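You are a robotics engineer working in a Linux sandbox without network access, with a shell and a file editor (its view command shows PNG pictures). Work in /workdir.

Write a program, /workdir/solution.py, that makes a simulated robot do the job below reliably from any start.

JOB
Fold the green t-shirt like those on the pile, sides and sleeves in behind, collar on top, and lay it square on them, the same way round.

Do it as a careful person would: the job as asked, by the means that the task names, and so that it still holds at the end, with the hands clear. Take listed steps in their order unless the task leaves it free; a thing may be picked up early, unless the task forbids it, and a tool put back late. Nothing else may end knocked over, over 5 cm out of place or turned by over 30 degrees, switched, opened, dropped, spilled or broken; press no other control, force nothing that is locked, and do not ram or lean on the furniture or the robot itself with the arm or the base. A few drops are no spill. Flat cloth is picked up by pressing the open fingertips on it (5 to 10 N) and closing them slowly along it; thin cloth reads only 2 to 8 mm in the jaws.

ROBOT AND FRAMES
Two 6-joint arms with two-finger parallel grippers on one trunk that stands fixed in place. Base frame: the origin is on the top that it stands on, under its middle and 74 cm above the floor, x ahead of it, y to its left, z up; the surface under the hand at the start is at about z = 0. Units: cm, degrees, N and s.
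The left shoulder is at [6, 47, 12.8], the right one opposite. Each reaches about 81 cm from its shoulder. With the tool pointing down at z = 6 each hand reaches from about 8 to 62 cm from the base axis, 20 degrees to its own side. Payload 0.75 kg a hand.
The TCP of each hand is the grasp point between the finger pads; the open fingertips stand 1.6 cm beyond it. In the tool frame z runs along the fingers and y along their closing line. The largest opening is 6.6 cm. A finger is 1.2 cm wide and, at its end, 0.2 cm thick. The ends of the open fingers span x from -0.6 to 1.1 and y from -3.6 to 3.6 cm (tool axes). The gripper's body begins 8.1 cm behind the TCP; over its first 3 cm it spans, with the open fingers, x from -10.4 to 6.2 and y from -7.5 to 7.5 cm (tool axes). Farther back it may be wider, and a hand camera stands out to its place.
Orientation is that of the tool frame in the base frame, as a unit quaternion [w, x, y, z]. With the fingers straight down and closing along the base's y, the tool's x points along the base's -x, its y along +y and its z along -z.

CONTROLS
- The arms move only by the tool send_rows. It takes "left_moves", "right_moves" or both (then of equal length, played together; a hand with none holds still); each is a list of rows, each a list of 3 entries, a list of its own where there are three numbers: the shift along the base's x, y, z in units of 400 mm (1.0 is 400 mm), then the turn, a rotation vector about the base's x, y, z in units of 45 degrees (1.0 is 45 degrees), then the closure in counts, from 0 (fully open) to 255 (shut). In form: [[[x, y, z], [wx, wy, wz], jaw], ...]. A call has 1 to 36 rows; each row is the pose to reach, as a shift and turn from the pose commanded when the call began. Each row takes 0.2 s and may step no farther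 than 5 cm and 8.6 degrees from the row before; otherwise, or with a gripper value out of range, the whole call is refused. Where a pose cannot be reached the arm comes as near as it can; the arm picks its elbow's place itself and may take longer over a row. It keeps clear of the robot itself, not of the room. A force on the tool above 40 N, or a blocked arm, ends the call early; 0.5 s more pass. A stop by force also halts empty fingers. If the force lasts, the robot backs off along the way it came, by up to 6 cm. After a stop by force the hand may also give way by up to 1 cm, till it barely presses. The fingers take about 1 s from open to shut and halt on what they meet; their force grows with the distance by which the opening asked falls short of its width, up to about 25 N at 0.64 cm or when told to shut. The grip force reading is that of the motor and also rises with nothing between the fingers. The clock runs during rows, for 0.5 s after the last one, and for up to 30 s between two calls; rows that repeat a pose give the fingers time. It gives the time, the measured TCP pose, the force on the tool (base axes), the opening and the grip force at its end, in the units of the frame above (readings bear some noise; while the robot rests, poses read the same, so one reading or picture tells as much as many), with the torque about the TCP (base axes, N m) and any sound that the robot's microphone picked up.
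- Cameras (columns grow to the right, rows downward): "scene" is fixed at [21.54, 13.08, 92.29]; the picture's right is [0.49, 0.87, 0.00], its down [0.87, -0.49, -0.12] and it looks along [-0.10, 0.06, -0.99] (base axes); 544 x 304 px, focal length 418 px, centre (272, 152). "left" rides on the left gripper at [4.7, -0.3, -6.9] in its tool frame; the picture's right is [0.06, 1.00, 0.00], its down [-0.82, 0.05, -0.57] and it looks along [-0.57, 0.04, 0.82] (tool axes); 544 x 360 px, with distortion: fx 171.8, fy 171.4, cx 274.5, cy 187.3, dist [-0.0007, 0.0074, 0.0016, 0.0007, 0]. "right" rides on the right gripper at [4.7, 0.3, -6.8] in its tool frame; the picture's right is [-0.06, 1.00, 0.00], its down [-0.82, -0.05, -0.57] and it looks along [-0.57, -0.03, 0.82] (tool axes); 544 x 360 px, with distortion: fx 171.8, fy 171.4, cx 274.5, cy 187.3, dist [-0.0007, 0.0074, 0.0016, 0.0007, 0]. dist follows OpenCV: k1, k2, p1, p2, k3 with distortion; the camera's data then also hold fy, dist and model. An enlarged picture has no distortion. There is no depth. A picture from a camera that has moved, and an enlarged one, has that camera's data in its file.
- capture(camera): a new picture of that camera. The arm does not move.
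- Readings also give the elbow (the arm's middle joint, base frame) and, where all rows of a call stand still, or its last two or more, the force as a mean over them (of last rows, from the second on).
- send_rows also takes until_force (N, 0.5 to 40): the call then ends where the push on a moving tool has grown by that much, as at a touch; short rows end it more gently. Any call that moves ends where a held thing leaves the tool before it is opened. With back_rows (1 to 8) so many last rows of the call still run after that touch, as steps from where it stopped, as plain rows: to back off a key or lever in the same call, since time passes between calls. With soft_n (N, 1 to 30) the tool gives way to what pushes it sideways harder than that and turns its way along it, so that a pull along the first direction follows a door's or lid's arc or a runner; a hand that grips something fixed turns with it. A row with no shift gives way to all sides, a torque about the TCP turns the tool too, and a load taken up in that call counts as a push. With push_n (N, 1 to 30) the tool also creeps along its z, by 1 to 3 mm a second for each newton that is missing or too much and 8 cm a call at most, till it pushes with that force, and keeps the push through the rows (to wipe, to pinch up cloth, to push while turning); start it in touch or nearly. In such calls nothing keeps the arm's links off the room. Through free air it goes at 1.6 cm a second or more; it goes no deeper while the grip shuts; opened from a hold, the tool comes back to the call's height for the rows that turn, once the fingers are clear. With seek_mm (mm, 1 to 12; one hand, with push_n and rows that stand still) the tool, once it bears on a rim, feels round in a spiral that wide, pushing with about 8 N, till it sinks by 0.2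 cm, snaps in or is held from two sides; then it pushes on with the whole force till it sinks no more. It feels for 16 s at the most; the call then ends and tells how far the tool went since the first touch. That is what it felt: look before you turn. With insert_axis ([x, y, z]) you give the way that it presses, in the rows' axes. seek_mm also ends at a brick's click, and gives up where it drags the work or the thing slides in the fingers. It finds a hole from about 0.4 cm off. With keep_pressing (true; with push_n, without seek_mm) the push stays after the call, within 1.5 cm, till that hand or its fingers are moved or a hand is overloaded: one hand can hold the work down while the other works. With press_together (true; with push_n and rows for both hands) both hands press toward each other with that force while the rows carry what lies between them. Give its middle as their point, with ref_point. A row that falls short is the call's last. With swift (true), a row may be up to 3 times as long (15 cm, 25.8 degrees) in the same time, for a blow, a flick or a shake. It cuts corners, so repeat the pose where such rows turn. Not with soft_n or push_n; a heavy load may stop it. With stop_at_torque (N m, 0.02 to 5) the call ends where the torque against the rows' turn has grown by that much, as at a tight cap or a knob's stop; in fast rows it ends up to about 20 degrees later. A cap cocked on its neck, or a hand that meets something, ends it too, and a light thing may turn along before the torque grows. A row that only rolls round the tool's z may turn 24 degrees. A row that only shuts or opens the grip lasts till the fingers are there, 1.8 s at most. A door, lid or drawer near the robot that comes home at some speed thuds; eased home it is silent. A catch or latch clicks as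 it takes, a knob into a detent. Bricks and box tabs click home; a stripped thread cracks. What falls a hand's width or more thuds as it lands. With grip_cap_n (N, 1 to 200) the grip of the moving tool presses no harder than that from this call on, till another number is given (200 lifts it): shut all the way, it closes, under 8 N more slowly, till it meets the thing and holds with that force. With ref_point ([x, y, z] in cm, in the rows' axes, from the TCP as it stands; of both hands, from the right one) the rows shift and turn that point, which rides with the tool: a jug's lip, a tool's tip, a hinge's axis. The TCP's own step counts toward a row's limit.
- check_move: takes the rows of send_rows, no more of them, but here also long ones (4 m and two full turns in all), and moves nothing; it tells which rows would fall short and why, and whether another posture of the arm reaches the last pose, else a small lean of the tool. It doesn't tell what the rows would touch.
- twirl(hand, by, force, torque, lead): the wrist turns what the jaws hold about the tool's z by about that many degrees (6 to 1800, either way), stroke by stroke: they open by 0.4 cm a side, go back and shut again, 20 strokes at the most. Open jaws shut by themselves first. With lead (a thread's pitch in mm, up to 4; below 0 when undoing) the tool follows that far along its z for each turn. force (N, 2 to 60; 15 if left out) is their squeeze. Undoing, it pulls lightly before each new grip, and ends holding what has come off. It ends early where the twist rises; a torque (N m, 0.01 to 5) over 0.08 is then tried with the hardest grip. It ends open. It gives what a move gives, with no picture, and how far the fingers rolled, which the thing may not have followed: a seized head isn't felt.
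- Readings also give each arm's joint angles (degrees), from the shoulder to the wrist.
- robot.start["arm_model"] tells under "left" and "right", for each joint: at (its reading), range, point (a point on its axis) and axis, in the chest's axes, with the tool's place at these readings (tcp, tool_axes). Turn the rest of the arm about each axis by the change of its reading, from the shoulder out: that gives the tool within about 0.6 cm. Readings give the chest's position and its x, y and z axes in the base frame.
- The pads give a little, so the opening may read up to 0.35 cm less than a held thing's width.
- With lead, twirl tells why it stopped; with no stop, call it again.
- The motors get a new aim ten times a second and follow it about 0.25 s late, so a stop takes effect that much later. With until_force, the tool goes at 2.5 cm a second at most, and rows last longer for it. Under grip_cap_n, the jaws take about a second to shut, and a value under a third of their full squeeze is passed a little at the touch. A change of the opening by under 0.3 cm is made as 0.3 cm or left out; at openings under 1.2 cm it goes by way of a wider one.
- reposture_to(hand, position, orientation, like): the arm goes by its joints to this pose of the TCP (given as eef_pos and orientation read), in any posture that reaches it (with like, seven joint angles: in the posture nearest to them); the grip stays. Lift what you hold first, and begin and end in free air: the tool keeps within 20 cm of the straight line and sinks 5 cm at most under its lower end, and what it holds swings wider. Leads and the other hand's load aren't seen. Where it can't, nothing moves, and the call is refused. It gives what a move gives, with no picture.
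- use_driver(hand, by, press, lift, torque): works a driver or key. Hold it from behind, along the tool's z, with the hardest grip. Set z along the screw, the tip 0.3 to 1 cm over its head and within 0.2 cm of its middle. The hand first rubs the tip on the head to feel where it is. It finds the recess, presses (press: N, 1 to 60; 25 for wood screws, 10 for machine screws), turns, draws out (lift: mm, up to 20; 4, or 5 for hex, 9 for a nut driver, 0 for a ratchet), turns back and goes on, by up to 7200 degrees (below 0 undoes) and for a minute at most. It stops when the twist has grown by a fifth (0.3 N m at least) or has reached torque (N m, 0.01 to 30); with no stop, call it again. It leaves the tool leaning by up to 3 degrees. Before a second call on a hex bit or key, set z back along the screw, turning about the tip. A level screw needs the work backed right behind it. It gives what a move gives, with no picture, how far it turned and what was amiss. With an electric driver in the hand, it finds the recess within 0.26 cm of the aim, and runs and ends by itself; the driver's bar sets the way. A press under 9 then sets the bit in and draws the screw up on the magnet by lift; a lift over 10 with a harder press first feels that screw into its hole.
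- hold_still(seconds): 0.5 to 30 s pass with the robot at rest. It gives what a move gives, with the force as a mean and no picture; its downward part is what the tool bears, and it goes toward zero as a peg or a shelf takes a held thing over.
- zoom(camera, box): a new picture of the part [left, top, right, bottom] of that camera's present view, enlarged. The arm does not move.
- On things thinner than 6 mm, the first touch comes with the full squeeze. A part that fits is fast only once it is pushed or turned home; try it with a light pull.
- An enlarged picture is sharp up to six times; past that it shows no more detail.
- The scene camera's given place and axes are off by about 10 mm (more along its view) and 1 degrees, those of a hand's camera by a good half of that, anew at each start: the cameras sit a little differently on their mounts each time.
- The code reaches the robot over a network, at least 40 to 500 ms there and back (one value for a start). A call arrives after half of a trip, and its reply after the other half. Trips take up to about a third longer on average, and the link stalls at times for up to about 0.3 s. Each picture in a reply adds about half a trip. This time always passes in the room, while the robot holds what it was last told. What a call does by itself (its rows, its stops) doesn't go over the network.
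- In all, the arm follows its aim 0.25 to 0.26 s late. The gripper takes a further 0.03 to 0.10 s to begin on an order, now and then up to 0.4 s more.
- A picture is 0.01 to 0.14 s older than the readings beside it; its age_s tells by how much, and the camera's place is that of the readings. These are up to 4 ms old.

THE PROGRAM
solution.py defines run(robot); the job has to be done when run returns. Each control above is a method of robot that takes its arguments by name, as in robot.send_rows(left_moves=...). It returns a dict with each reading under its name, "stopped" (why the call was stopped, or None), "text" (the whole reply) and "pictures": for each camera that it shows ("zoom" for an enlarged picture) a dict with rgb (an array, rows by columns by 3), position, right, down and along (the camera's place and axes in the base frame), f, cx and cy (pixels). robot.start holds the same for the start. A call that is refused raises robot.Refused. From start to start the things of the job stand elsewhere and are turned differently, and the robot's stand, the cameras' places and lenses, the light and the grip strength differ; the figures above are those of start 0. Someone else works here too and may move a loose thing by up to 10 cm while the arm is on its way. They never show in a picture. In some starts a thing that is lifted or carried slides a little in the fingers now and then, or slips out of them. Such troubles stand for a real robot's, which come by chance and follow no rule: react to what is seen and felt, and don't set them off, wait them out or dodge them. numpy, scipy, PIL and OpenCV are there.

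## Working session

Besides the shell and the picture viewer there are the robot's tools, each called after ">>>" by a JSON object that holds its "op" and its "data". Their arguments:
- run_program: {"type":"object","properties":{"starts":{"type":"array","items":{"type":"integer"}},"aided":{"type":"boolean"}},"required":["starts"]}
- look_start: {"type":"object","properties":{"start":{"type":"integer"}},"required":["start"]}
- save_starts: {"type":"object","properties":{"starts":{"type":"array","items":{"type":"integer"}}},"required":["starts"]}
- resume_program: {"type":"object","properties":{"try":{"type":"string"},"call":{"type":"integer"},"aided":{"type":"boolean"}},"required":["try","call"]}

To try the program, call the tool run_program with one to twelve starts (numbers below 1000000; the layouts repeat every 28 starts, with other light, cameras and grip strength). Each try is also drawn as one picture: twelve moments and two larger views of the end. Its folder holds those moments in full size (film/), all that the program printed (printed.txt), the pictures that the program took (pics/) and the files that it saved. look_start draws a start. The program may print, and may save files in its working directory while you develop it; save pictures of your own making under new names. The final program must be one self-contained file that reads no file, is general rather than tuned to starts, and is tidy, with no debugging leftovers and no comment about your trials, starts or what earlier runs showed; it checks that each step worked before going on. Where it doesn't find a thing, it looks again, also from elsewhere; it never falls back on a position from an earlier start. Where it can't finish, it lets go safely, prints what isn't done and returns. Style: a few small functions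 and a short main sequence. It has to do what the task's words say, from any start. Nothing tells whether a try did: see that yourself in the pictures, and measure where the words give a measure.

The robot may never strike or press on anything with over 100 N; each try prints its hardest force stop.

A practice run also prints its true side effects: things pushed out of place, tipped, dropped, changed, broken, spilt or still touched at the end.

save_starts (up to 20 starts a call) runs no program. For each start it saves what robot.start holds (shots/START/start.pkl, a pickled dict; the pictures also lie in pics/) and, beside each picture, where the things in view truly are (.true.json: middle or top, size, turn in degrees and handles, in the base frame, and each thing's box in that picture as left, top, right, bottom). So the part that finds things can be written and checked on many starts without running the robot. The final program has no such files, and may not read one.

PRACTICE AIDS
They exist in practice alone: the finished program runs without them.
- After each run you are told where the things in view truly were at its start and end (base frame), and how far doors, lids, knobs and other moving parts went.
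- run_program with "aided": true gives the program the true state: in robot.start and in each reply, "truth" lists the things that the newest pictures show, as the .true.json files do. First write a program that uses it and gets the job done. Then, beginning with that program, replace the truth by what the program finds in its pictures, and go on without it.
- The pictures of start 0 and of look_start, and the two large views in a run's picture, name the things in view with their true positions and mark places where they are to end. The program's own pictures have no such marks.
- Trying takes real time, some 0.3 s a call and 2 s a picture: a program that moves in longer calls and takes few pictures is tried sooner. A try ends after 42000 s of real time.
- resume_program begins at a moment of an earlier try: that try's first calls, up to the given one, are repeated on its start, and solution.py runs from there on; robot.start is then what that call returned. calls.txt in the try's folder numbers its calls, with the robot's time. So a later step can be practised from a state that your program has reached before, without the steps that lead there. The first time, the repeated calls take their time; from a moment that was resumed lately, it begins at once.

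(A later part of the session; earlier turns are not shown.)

```bash
cd /workdir; ls; ls dev tools runs | head -150; wc -l solution.py dev/*.py tools/*.py
```

```text
dev
pics
runs
shots
solution.py
start0
tools
view
dev:
__pycache__
lib.py
mock.py
mock8.py
mock9.py
vis.py

runs:
002_start1
004_start3
005_start2
005_start3
005_start4
005_start5
005_start6
005_start8
006_start13
006_start15
006_start17
006_start18
006_start2
006_start20
006_start21
006_start3
006_start4
006_start5
006_start6
006_start8
007_start0
007_start14
007_start3
008_start13
008_start15
008_start17
008_start18
008_start2
008_start20
008_start21
008_start3
008_start4
008_start5
008_start6
008_start8
009_start1
009_start14
009_start16
009_start19
009_start2
009_start22
009_start3
009_start4
009_start5
009_start6
009_start7
009_start9

tools:
grasps.py
hov.py
hover.py
ikcheck.py
mont.py
raw.py
rect.py
sheet.py
tips.py
tips2.py
views.py
   98 solution.py
  153 dev/lib.py
   31 dev/mock.py
   11 dev/mock8.py
   16 dev/mock9.py
   28 dev/vis.py
   10 tools/grasps.py
   20 tools/hov.py
   15 tools/hover.py
    9 tools/ikcheck.py
   13 tools/mont.py
   14 tools/raw.py
   28 tools/rect.py
   19 tools/sheet.py
   18 tools/tips.py
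   10 tools/tips2.py
   20 tools/views.py
  513 total
```

```bash
cd /workdir; cat dev/lib.py; cat dev/vis.py
```

```text
import numpy as np, cv2, time, pickle, os
from scipy.spatial.transform import Rotation as R, Slerp
HANDS=('left','right')
SHOULDER={'left':np.array([6,47,12.8]),'right':np.array([6,-47,12.8])}
DOWN=R.from_matrix(np.diag([-1.,1,-1]))
UP=np.array([0,0,1.])
def quat(q): return R.from_quat([q[1],q[2],q[3],q[0]])
def unit(v): v=np.asarray(v,float); return v/np.linalg.norm(v)
def heading(a): return np.array([np.cos(np.radians(a)),np.sin(np.radians(a)),0.])
def bearing(v): return np.degrees(np.arctan2(v[1],v[0]))
def wrap(a,p=360): return (a+p/2)%p-p/2
def ori(yaw=0,lean=0,towards=0):
    """fingers down, turned by yaw, then leaning so that they point 'lean' degrees towards the bearing"""
    return R.from_rotvec(np.cross(heading(towards),UP)*np.radians(lean))*R.from_euler('z',yaw,degrees=True)*DOWN
def joints(h,p,q):
    M=q.as_matrix(); z=M[:,2]
    w=np.asarray(p)-19.97*z-SHOULDER[h]; d=np.linalg.norm(w); rho=np.hypot(w[0],w[1])
    if d>60.5 or d<8: return None
    a,b=30.59,30.0
    elev=np.arctan2(w[2],rho)+np.arccos((a*a+d*d-b*b)/(2*a*d))
    out=np.array([w[0]/rho,w[1]/rho,0]); E=a*(np.cos(elev)*out+np.sin(elev)*UP); f=(w-E)/b
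    side=np.cross(UP,out); ax=np.cross(f,z); n=np.linalg.norm(ax); ax=ax/n if n>1e-6 else side
    roll=np.degrees(np.arctan2(np.cross(side,ax)@f,side@ax))
    pitch=np.degrees(np.arccos(np.clip(f@z,-1,1)))
    twist=np.degrees(np.arctan2(np.cross(ax,M[:,1])@z,ax@M[:,1]))
    return dict(waist=bearing(w),sh=90-np.degrees(elev)-11.3,elbow=np.degrees(np.arccos(np.clip(E@f/a,-1,1)))+11.3,roll=roll,pitch=pitch,twist=twist,d=d,E=E+SHOULDER[h])
def reachable(h,p,q):
    j=joints(h,p,q)
    return j is not None and j['d']<59.3 and j['sh']<67 and j['pitch']<122 and abs(j['twist'])<170 and j['elbow']<172
def easy(h,p,yaw,lean0=0):
    return ease(h,p,ori(yaw,lean0,bearing(np.asarray(p)-SHOULDER[h])))
LEANS=np.radians(np.arange(0,121,1.5))[:,None]
def ease(h,p,q):
    arm=np.asarray(p)-SHOULDER[h]; k=unit([arm[1],-arm[0],0]); z=q.apply([0,0,1.])
    f=z*np.cos(LEANS)+np.cross(k,z)*np.sin(LEANS)+k*(k@z)*(1-np.cos(LEANS))
    w=arm-19.97*f; d=np.linalg.norm(w,axis=1); rho=np.hypot(w[:,0],w[:,1])+1e-6
    el=np.arctan2(w[:,2],rho)+np.arccos(np.clip((30.59**2+d*d-900)/(2*30.59*d),-1,1))
    E=30.59*np.c_[np.cos(el)*w[:,0]/rho,np.cos(el)*w[:,1]/rho,np.sin(el)]
    ok=(d<59.3)&(((w-E)*f).sum(1)/30>np.cos(np.radians(122)))&(el>np.radians(11.7))
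    i=np.argmax(ok) if ok.any() else np.argmin(d)
    return R.from_rotvec(k*LEANS[i,0])*q
def project(p,P):
    d=np.asarray(P,float)-np.asarray(p['position'])
    z=d@np.asarray(p['along']); zz=np.where(z>0.1,z,0.1); x=d@np.asarray(p['right'])/zz; y=d@np.asarray(p['down'])/zz
    if p.get('dist') is not None:
        k1,k2,p1,p2,k3=p['dist']; r2=x*x+y*y; s=1+k1*r2+k2*r2*r2+k3*r2**3
        x,y=x*s+2*p1*x*y+p2*(r2+2*x*x), y*s+p1*(r2+2*y*y)+2*p2*x*y
    return np.where(z>0.1,p['cx']+p['f']*x,-1e4), p['cy']+p.get('fy',p['f'])*y
class Bot:
    def __init__(s,robot):
        s.r=robot; s.last=robot.start; s.t0=time.time(); s.n=0; s.log=[]
        s.p={h:np.array(robot.start[h+'_eef_pos'],float) for h in HANDS}
        s.q={h:quat(robot.start[h+'_orientation']) for h in HANDS}
        s.j={h:0 for h in HANDS}; s.yaw={h:0. for h in HANDS}
    def say(s,*a):
        with open('log.txt','a') as f: print(*a,file=f)
    def truth(s,name='green'):
        for o in [s.last]+s.log[::-1]+[s.r.start]:
            for t in o.get('truth') or []:
                if name in t['name']: return t
    def note(s,what,o,t):
        s.n+=1; s.last=o; s.log.append({k:v for k,v in o.items() if k!='pictures'})
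        msg=f"#{s.n} {what} t={o.get('time')} real={time.time()-t:.0f}/{time.time()-s.t0:.0f}"
        for h in HANDS:
            if h+'_eef_pos' in o and h in what:
                e=(quat(o[h+'_orientation'])*s.q[h].inv()).as_rotvec(degrees=True)
                msg+=f" | {h[0]} cmd={np.round(s.p[h],1).tolist()} err={np.round(o[h+'_eef_pos']-s.p[h],2).tolist()} rot={np.round(e,1).tolist()} F={o[h+'_wrist_force']} w={o[h+'_gripper_width']}"
        for l in o['text'].split('\n'):
            if any(k in l for k in('reach','stopped','sound','heard','left the','slip','short')): msg+='\n    !! '+l
        g=[t for t in o.get('truth') or [] if 'green' in t['name']]
        if g: g=g[0]; msg+=f"\n      own={g.get('own_corners')} neck={g.get('neck')} open={g.get('lies_open')} top={g.get('top_z')}"
        s.say(msg)
    def play(s,tracks,**kw):
        """tracks: hand -> list of (p,q,jaw)"""
        N=max(map(len,tracks.values()))
        tracks={h:list(t)+[t[-1]]*(N-len(t)) for h,t in tracks.items()}
        for i in range(0,N,36):
            a={h+'_moves':[[((np.asarray(p)-s.p[h])/40).tolist(),((q*s.q[h].inv()).as_rotvec(degrees=True)/45).tolist(),int(round(j))] for p,q,j in t[i:i+36]] for h,t in tracks.items()}
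            t0=time.time(); o=s.r.send_rows(**a,**kw)
            for h,t in tracks.items():
                p,q,j=t[i:i+36][-1]; s.p[h]=np.array(p,float); s.q[h]=q; s.j[h]=j
            s.note('+'.join(tracks)+f" rows={len(t[i:i+36])} {kw or ''}",o,t0)
            if 'push_n' in kw: s.say('      TEXT',[l for l in o['text'].split('\n') if not l.startswith(('left_','right_','chest','time'))][:4])
            if o['stopped'] or i+36>=N:
                for h in tracks: s.p[h]=np.array(o[h+'_eef_pos'],float); s.q[h]=quat(o[h+'_orientation'])
            if o['stopped']: break
        return o
    def rows(s,legs,step=4.9,turn=8.4):
        """legs: list of dict(hand->(p,q,j)) with optional 'step','n'; hands move in step"""
        hs=[h for h in HANDS if any(h in l for l in legs)]
        cur={h:(s.p[h],s.q[h],s.j[h]) for h in hs}; tr={h:[] for h in hs}
        for l in legs:
            tg={}
            for h in hs:
                p,q,j=l.get(h,cur[h]); p=cur[h][0] if p is None else np.array(p,float)
                tg[h]=(p,cur[h][1] if q is None else q,cur[h][2] if j is None else j)
            n=max([l.get('n',1)]+[int(np.ceil(max(np.linalg.norm(tg[h][0]-cur[h][0])/l.get('step',step),np.degrees((tg[h][1]*cur[h][1].inv()).magnitude())/l.get('turn',turn)))) for h in hs])
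            for h in hs:
                (p0,q0,j0),(p1,q1,j1)=cur[h],tg[h]; w=(q1*q0.inv()).as_rotvec()
                tr[h]+=[(p0+(p1-p0)*k/n,R.from_rotvec(w*k/n)*q0,j0+(j1-j0)*k/n) for k in range(1,n+1)]
            cur=tg
        out={h:[] for h in hs}; prev={h:(s.p[h],s.q[h],s.j[h]) for h in hs}
        for i in range(len(tr[hs[0]])):
            nx={h:(tr[h][i][0],ease(h,*tr[h][i][:2]),tr[h][i][2]) for h in hs}
            W={h:(nx[h][1]*prev[h][1].inv()).as_rotvec() for h in hs}
            n=max(1,int(np.ceil(max(np.degrees(np.linalg.norm(w)) for w in W.values())/8.55)))
            for h in hs: out[h]+=[(prev[h][0]+(nx[h][0]-prev[h][0])*k/n,R.from_rotvec(W[h]*k/n)*prev[h][1],nx[h][2]) for k in range(1,n+1)]
            prev=nx
        return out
    def go(s,*legs,**kw):
        tr=s.rows(legs)
        for h,t in tr.items():
            bad=[]
            if bad: s.say('   predicted unreachable',h,bad)
        return s.play(tr,**kw)
    def fly(s,*legs,**kw):
        """legs: hand -> (p,yaw[,lean0]); the lean is found for each piece"""
        cur={h:(s.p[h],s.yaw[h],0) for h in HANDS}; out=[]
        for l in legs:
            hs=[h for h in HANDS if h in l]; tg={h:(np.array(l[h][0],float),l[h][1],l[h][2] if len(l[h])>2 else 0) for h in hs}
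            n=max(1,int(round(max(np.linalg.norm(tg[h][0]-cur[h][0]) for h in hs)/14)))
            for k in range(1,n+1):
                d={x:l[x] for x in l if x not in HANDS}
                for h in hs:
                    p,y,e=[a+(b-a)*k/n for a,b in zip(cur[h],tg[h])]
                    d[h]=(p,easy(h,p,y,e),None)
                out.append(d)
            cur.update(tg)
        for h in HANDS: s.yaw[h]=cur[h][1]
        return s.go(*out,**kw)
    def snap(s,cam,name,box=None):
        p=s.cap(cam) if box is None else s.zoom(cam,box)
        pickle.dump(dict(pic=p,truth=s.last.get('truth'),reading=[l for l in s.log if 'time' in l][-1] if any('time' in l for l in s.log) else None,n=s.n),open(f'{s.n:03d}_{name}_{cam}.pkl','wb'))
        return p
    def cap(s,cam):
        t=time.time(); o=s.r.capture(camera=cam); s.note('cap '+cam[0],o,t); return o['pictures'][cam]
    def zoom(s,cam,box):
        t=time.time(); o=s.r.zoom(camera=cam,box=[int(x) for x in box]); s.note('zoom '+cam[0],o,t); return o['pictures']['zoom']
def start_id(robot):
    for i in range(30):
        s=pickle.load(open(f'/workdir/shots/{i}/start.pkl','rb'))
        if np.allclose(s['pictures']['scene']['position'],robot.start['pictures']['scene']['position'],atol=0.05): return i

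def grasp_ori(h,p,yaw):
    """closing line level; leaning about it only as far as reach asks"""
    t=yaw if abs(wrap(bearing(np.asarray(p)-SHOULDER[h])-yaw))<90 else yaw+180
    for lean in range(0,50):
        q=ori(yaw,lean,t)
        if reachable(h,[p[0],p[1],1],q) and reachable(h,[p[0],p[1],9],q): return q,lean
    return None,None
def tip_drop(q):
    c=np.array([[x,y,1.6] for x in(-0.6,1.1) for y in(-3.4,3.4)])
    return -q.apply(c)[:,2].min()
import numpy as np, cv2
from lib import *
RES=0.2; TIP=np.array([.72,.12,1.6])
def ray(p,uv):
    x=(np.asarray(uv,float)-[p['cx'],p['cy']])/[p['f'],p.get('fy',p['f'])]
    return x[...,:1]*p['right']+x[...,1:]*p['down']+p['along']
def green(rgb):
    r,g,b=np.moveaxis(cv2.GaussianBlur(rgb,(3,3),0).astype(np.float32)+4,2,0)
    return (g>1.28*r)&(g>1.12*b)
def mount_error(pic,tcp,q,width):
    """shift of the hand camera in the tool frame, from where the two fingertips show"""
    T=np.array([TIP*[1,s,1]+[0,s*width/2,0] for s in(-1,1)]); U,V=project(pic,tcp+q.apply(T)); mid=int(U.mean()); v0=int(V.mean())-30
    grey=cv2.GaussianBlur(pic['rgb'].max(2),(3,3),0); g=green(pic['rgb']); uv=[]
    for side,u0 in((1,mid-110),(-1,mid+5)):
        win=grey[v0:v0+85,u0:u0+105]; lo,hi=np.percentile(win,[5,85])
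        m=cv2.morphologyEx(((win<lo+.4*(hi-lo))&~g[v0:v0+85,u0:u0+105]).astype(np.uint8),cv2.MORPH_OPEN,np.ones((3,3)))
        n,lab=cv2.connectedComponents(m)
        k=np.bincount(lab[-12:].ravel(),minlength=n)[1:].argmax()+1
        v,u=np.nonzero(lab==k); s=side*u-1.2*v; m=s>s.max()-1
        uv.append([u[m].mean()+u0,v[m].mean()+v0])
    r=q.inv().apply(ray(pic,uv))
    A=np.eye(3)-np.einsum('ni,nj->nij',r,r)/(r*r).sum(1)[:,None,None]
    c=np.linalg.solve(A.sum(0),np.einsum('nij,nj->i',A,T))
    return c-q.inv().apply(np.asarray(pic['position'])-tcp)
def top(pic,xs,ys,z=0.4):
    X,Y=np.meshgrid(xs,ys,indexing='ij'); u,v=project(pic,np.dstack([X,Y,0*X+z]))
    H,W=pic['rgb'].shape[:2]
    return cv2.remap(pic['rgb'],u.astype(np.float32),v.astype(np.float32),cv2.INTER_LINEAR),(u>1)&(u<W-2)&(v>1)&(v<H-2)
```

```bash
cd /workdir; cat solution.py; grep CHECK runs/007_start3/log.txt | cut -c1-600 | head -20
```

```text
import sys; sys.path.insert(0,'/workdir/dev')
from lib import *
V={1:dict(W=4.4,touch='push',carry='hang',over=4,shove=1),2:dict(W=4.4,touch='until',carry='hang',over=0,shove=0),
   3:dict(W=6.6,touch='push',carry='hang',over=4,shove=1),4:dict(W=3.4,touch='push',carry='hang',over=2,shove=1),
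   5:dict(W=4.4,touch='until',carry='drag',over=0,shove=1),6:dict(W=4.4,touch='push',carry='drag',over=0,shove=0),
   7:dict(W=6.6,touch='until',carry='hang',over=2,shove=0),9:dict(W=3.4,touch='until',carry='drag',over=0,shove=1),
   14:dict(W=4.4,touch="push",carry="hang",over=2,shove=1),16:dict(W=5.4,touch='push',carry='drag',over=0,shove=1),
   19:dict(W=5.4,touch='until',carry='hang',over=7,shove=1),22:dict(W=4.4,touch='until',carry='hang',over=4,shove=0)}
SG={'left':1,'right':-1}; PARK={'left':([30,52,24],-50),'right':([36,-40,24],50)}
def P(xy,z): return np.array([xy[0],xy[1],z],float)
def own(b,k): return np.array(b.truth()['own_corners'][k])*[1,1,0]
def neck(b): return np.array(b.truth()['neck'])*[1,1,0]
def jaw(W): return int(255*(1-W/6.6))
def pinch(b,G,W,name,v,thick=0,via=()):
    """G: hand -> (point, yaw, least lean)"""
    w=W/2; j=jaw(W); S={}
    for h,(c,yaw0,lean0) in G.items():
        c=P(c,0); tb=bearing(c-SHOULDER[h]); found=None
        for dy in (0,10,20,30,40,50,60):
            yaw=yaw0+dy*np.sign(wrap(tb-yaw0,180)); t=yaw if abs(wrap(tb-yaw))<90 else yaw+180
            for lean in range(lean0,39,3):
                q=ori(yaw,lean,t); Js=[joints(h,c+[0,0,z],q) for z in(1,6)]
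                if all(J and J['d']<58.3 and J['sh']<62 for J in Js): found=q; break
            if found is not None: break
        b.say('edge',name,h,np.round(c,1),'yaw',round(yaw),'lean',lean); b.yaw[h]=yaw
        d=-q.apply([[x,y,1.6] for x in(-.6,1.1) for y in(-w,w)])[:,2].min()
        low=q.apply([0.25,0,1.6]) if lean<5 else q.apply([1.1 if q.apply([1,0,0])[2]<0 else -.6,0,1.6])
        S[h]=(c-low*[1,1,0],q,d)
    b.go(*via,{h:(xy+[0,0,d+7],q,j) for h,(xy,q,d) in S.items()},{h:(xy+[0,0,d+2.4+thick],q,j) for h,(xy,q,d) in S.items()})
    for h in S: b.snap(h,name+'_hover')
    for attempt in range(2):
        if v['touch']=='push':
            b.go({h:(xy+[0,0,d]-q.apply([0,0,.9+thick]),q,j) for h,(xy,q,d) in S.items()})
            b.play({h:[(b.p[h],b.q[h],j)]*7+[(b.p[h],b.q[h],255)] for h in S},push_n=5+2*attempt)
        else:
            for h,(xy,q,d) in S.items():
                b.go({h:(xy+[0,0,d+1.4+thick],q,j)},{h:(xy+[0,0,d-1.3],q,j),'step':0.5},until_force=6)
                if b.p[h][2]>d+.9+thick: b.go({h:(xy+[0,0,d-1.3],q,j),'step':0.5},until_force=6)
            b.go({h:(b.p[h]-[0,0,.2],None,j) for h in S},{h:(None,None,255) for h in S})
        b.say('GRASP',name,{h:(b.last[h+'_gripper_width'],round(b.p[h][2]-S[h][2],2)) for h in S})
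        S={h:s for h,s in S.items() if b.last[h+'_gripper_width']<0.1}
        if not S: break
        b.go({h:(b.p[h]+[0,0,2.5],None,255) for h in S},{h:(None,None,j) for h in S})
def letgo(b,away,shove=1,W=3.0):
    b.go({h:(None,None,jaw(W)) for h in away})
    b.go({h:(b.p[h]+3.0*shove*d+[0,0,.6],None,None) for h,d in away.items()},{h:(b.p[h]+3.5*shove*d-b.q[h].apply([0,0,5])+[0,0,3],None,None) for h,d in away.items()})
def park(b,*hs): b.fly({h:PARK[h] for h in hs or HANDS})
def look(b,name,c,r=28):
    p=b.r.start['pictures']['scene']; u,v=project(p,np.array([[c[0]+x*.8,c[1]+y,0] for x in(-r,r) for y in(-r,r)]))
    b.snap('scene',name,[max(0,u.min()),max(0,v.min()),min(544,u.max()),min(304,v.max())])
def two(x,z,y0,D,e=0,yaw=90,**k): return dict(left=([x,y0+D/2,z],-yaw,e),right=([x,y0-D/2,z],yaw,e),**k)
def run(robot):
    b=Bot(robot); sid=start_id(robot); v=V[sid]; b.say('start',sid,v); W=v['W']; w=W/2
    g=b.truth(); tip=own(b,3); a=unit((tip-g['centre'])*[1,1,0]); yaw=wrap(bearing(a)-180); p=tip-2.5*a
    pinch(b,{'left':(p,yaw,0)},6.6,'heap',v)
    b.fly({'left':([p[0]+4,p[1],18],yaw-10)},{'left':([24,10,40],-40)},{'left':([33,-2,62],-60),'right':([36,-34,22],45)},{'left':([33,-2,62],-60),'n':3},
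          {'left':([35,-2,50],-70)},{'left':([37,26,42],-80)},{'left':([38,47,22],-90)},{'left':([38,58,5],-90)})
    b.snap('scene','line')
    tip=own(b,1); rope=bearing(b.p['left']-tip); hd=rope+52
    pinch(b,{'right':(tip+6.8*heading(hd)+1.7*heading(hd-90),hd-90,0)},W,'hem',v)
    D=48; c=17
    b.fly(two(40,18,26,D-2),two(51,36,c,D,35),two(51,36,c,D,35,n=2),two(42,27,c,D,10),two(32,16,c,D),dict(left=([24.5,c+D/2,4],-90),right=([22.5,c-D/2,6],90)))
    b.go({'left':(None,None,0)})
    b.fly({'left':([26,44,14],-90)},{'left':([30,54,20],-90)})
    look(b,'diag',[36,16],30)
    n=neck(b); bb=bearing(own(b,2)-n)+14; p=n+10.4*heading(bb)+2.1*heading(bb-90); b.say('neck to sleeve',np.linalg.norm(own(b,2)-n))
    pinch(b,{'left':(p,bb-90,0)},W,'shoulder',v)
    pile=b.truth('yellow'); pc=P(pile['centre'],0); pa=pile['yaw']+90; pu=heading(pa); pl=np.cross(UP,pu); top=4.1
    edge=max((pc+s*12.2*pu+10.75*pl)[1] for s in(-1,1))
    D=38.0; c=min(max(edge+1.7,-10),-4)+D/2; Lf=21.0-w
    b.fly(two(40,24,c+1,D-2),two(47,45,c,D,20),two(47,45,c,D,20,n=3)); b.snap('scene','sidehang')
    b.fly(two(47,35,c,D,20),two(27,30.5,c,D),two(21,Lf+2.2,c,D,step=3))
    look(b,'flap',[30,c])
    tA,hA=own(b,3),own(b,0); xA=float(np.clip(tA[0]-18.0,17,25)); b.say('FLAP',round(tA[0]-18,1),round(hA[0]-6.8,1))
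    b.fly(two(xA,Lf+1.8,c,D,step=3),two(xA+Lf*.5,Lf*.6+2,c,D,step=3),two(xA+Lf*.85,Lf*.25+2.4,c,D,step=3),two(xA+Lf-.2,3.0,c,D,step=2))
    look(b,'stripheld',[32,c]); xB=(b.p['left'][0]+b.p['right'][0])/2+w
    letgo(b,{h:heading(0) for h in HANDS},v['shove']); park(b); look(b,'strip',[32,c])
    n=neck(b); y=n[1]+1.3-24.0; b.say('STRIP',xA,xB,n)
    pinch(b,{'left':([xA+1.9,y],-30,33),'right':([xB-2.1,y],20,0)},W,'cross',v,thick=.8)
    D=np.linalg.norm((b.p['left']-b.p['right'])[:2]); m=(b.p['left']+b.p['right'])/2*[1,1,0]; Ln=24.0-w
    yR=b.yaw['right']
    def pair(m,z,ang,**k):
        f=(90-ang)/90; l=heading(ang+90); pL=P(m+l*D/2,z); pR=P(m-l*D/2,z); yL=-30-f*90
        b.yaw.update(left=yL,right=yR-f*45)
        return dict(left=(pL,ori(yL,36+6*min(f,1),yL-np.interp(pL[0],[-8,6,22],[22,5,-20])*min(f,1)),None),right=(pR,ori(yR-f*45),None),**k)
    def over(s,z,**k): return pair(pc+s*pu,z,pa,**k)
    if v['carry']=='hang':
        H=Ln+1.6+top; s0=12.2+v['over']; mid=(m+pc+s0*pu)/2
        b.go(pair(m,12,90),pair(m,H+4,90,step=4),pair(m,H+4,90,n=2)); b.snap('scene','hanging'); b.snap('left','hanging'); b.snap('right','hanging')
        b.go(pair(mid,H+4,(90+pa)/2,step=3),over(s0,H+4,step=3),over(s0,H+4,n=4),over(s0,H-1.5,step=3),over(12.2-Ln*.55,top+Ln*.62+1.6,step=3),over(12.2-Ln*.88,top+Ln*.27+2,step=3),over(12.2-Ln,top+3.2,step=2))
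    else:
        s0=min(26,(46-pc[0])); e=pc+s0*pu
        b.go(pair(m+[0,8,0],13,90),pair(m+[0,17,0],20,90),pair(m+[0,17,0],20,90,n=2),pair(m+[1,6,0],14,90,step=3),pair(m+[4,-6,0],11,90,step=3)); b.snap('scene','hanging')
        b.go(pair(e+[2,9,0],12,70),pair(e,13,(40+pa)),over(s0-10,13),over(0,12),over(12.2-Ln+3,9.5,step=3),over(12.2-Ln,top+3.2,step=2))
    look(b,'placed',pc,22)
    letgo(b,{h:-pu for h in HANDS},v['shove']*.8)
    b.go({h:(b.p[h]+[10,0,8],None,None) for h in HANDS}); b.fly({'left':([30,14,28],-80),'right':([36,-38,26],20)}); b.fly({'left':([32,36,28],-60),'right':([42,-50,24],20)})
    look(b,'end',pc,20)
CHECK post yaw90 x=20..0 y=0 z=3 right :: right hand would fall short: row 12, 13, 14, 15, 16, 17, 18, 19, 20, 21 (row 12: the arm would meet the robot's body; short by 1.0 cm and 0.0 degrees; no clear posture reaches the last pose from here)
CHECK post yaw0 x=20..0 y=0 z=3 right :: right hand would fall short: row 14, 15, 16, 17, 18, 19, 20, 21 (row 14: the arm would meet the robot's body; short by 0.7 cm and 0.0 degrees; no clear posture reaches the last pose from here)
CHECK post yaw90 x=20..0 y=6 z=3 right :: right hand would fall short: row 14, 15, 16, 17, 18, 19, 20, 21 (row 14: the arm would meet the robot's body; short by 0.3 cm and 0.0 degrees; no clear posture reaches the last pose from here; it does with the tool turned by [0.0, 30.0, 1.0] degrees about the base axes)
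CHECK post yaw0 y=-20..0 x=0 z=6 right :: right hand would fall short: row 12, 13, 14, 15, 16, 17, 18, 19, 20, 21 (row 12: the arm would meet the robot's body; short by 0.4 cm and 0.0 degrees; no clear posture reaches the last pose from here)
CHECK post yaw0 y=20..0 x=0 z=3 left :: left hand would fall short: row 12, 13, 14, 15, 16, 17, 18, 19, 20, 21 (row 12: the arm would meet the robot's body; short by 1.1 cm and 0.0 degrees; no clear posture reaches the last pose from here)
CHECK post yaw0 x=20..0 y=4 z=2 left :: left hand would fall short: row 15, 16, 17, 18, 19, 20, 21 (row 15: the arm would meet the robot's body; short by 1.1 cm and 0.0 degrees; no clear posture reaches the last pose from here)
CHECK post yaw0 lean20 x=20..0 y=4 z=2 left :: left hand would fall short: row 15, 16, 17, 18, 19, 20, 21 (row 15: the arm would meet the robot's body; short by 0.6 cm and 0.0 degrees; no clear posture reaches the last pose from here)
CHECK base yaw0 x=30..10 y=40 left :: left hand would fall short: row 12, 13, 14, 15, 16, 17, 18, 19, 20, 21 (row 12: the arm would meet the robot's body; short by 0.7 cm and 0.0 degrees; no clear posture reaches the last pose from here)
CHECK base yaw-90 x=30..10 y=40 left :: left hand would fall short: row 9, 10, 11, 12, 13, 14, 15, 16, 17, 18, 19, 20, 21 (row 9: the arm would meet the robot's body; short by 0.8 cm and 0.0 degrees; no clear posture reaches the last pose from here)
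CHECK base yaw-90 x=11 y=20..40 left :: left hand would fall short: row 15, 16, 17, 18, 19, 20, 21 (row 15: the arm would meet the robot's body; short by 1.0 cm and 0.0 degrees; no clear posture reaches the last pose from here)
CHECK base yaw0 x=6 y=-20..-40 z=6 right :: right hand would fall short: row 12, 13, 14, 15, 16, 17, 18, 19, 20, 21 (row 12: the arm would meet the robot's body; short by 0.4 cm and 0.0 degrees; no clear posture reaches the last pose from here)
CHECK base yaw90 x=0 y=-20..-40 z=6 right :: right hand would fall short: row 16, 17, 18, 19, 20, 21 (row 16: the arm would meet the robot's body; short by 0.9 cm and 0.0 degrees; no clear posture reaches the last pose from here)
CHECK pile yaw-90 lean20 tw-90 x=20..-10 y=-14 z=8 left :: left hand would fall short: row 22, 23, 24, 25, 26, 27, 28, 29, 30, 31 (row 22: the arm would meet the robot's body; short by 1.2 cm and 0.0 degrees; no clear posture reaches the last pose from here; it does with the tool turned by [-11.0, -10.0, 4.0] degrees about the base axes)
CHECK pile yaw-90 lean35 tw-90 x=20..-10 y=-14 z=27 left :: left hand would fall short: row 29, 30, 31 (row 29: the arm would meet the robot's body; short by 1.2 cm and 0.0 degrees; no clear posture reaches the last pose from here; it does with the tool turned by [-21.0, -17.0, 12.0] degrees about the base axes)
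CHECK pile yaw-90 lean35 tw-120 x=20..-10 y=-14 z=8 left :: left hand would fall short: row 28, 29, 30, 31 (row 28: the arm would meet the robot's body; short by 0.7 cm and 0.0 degrees; no clear posture reaches the last pose from here; it does with the tool turned by [-2.0, 26.0, -15.0] degrees about the base axes)
CHECK pile yaw-90 lean50 tw-120 x=20..-10 y=-14 z=27 left :: every row is in reach
CHECK pile yaw-90 lean45 tw-140 x=20..-10 y=-14 z=8 left :: every row is in reach
CHECK pile yaw-90 lean60 tw-140 x=20..-10 y=-14 z=27 left :: left hand would fall short: row 1, 2, 3 (row 1: the arm is stretched; short by 1.4 cm and 2.0 degrees; another posture of the arm reaches the last pose)
CHECK pile yaw-90 lean60 tw-150 x=20..-10 y=-14 z=8 left :: every row is in reach
CHECK pile yaw-90 lean75 tw-150 x=20..-10 y=-14 z=27 left :: left hand would fall short: row 1, 2, 3, 4, 5 (row 1: the arm is stretched; short by 2.7 cm and 5.0 degrees; another posture of the arm reaches the last pose)
```

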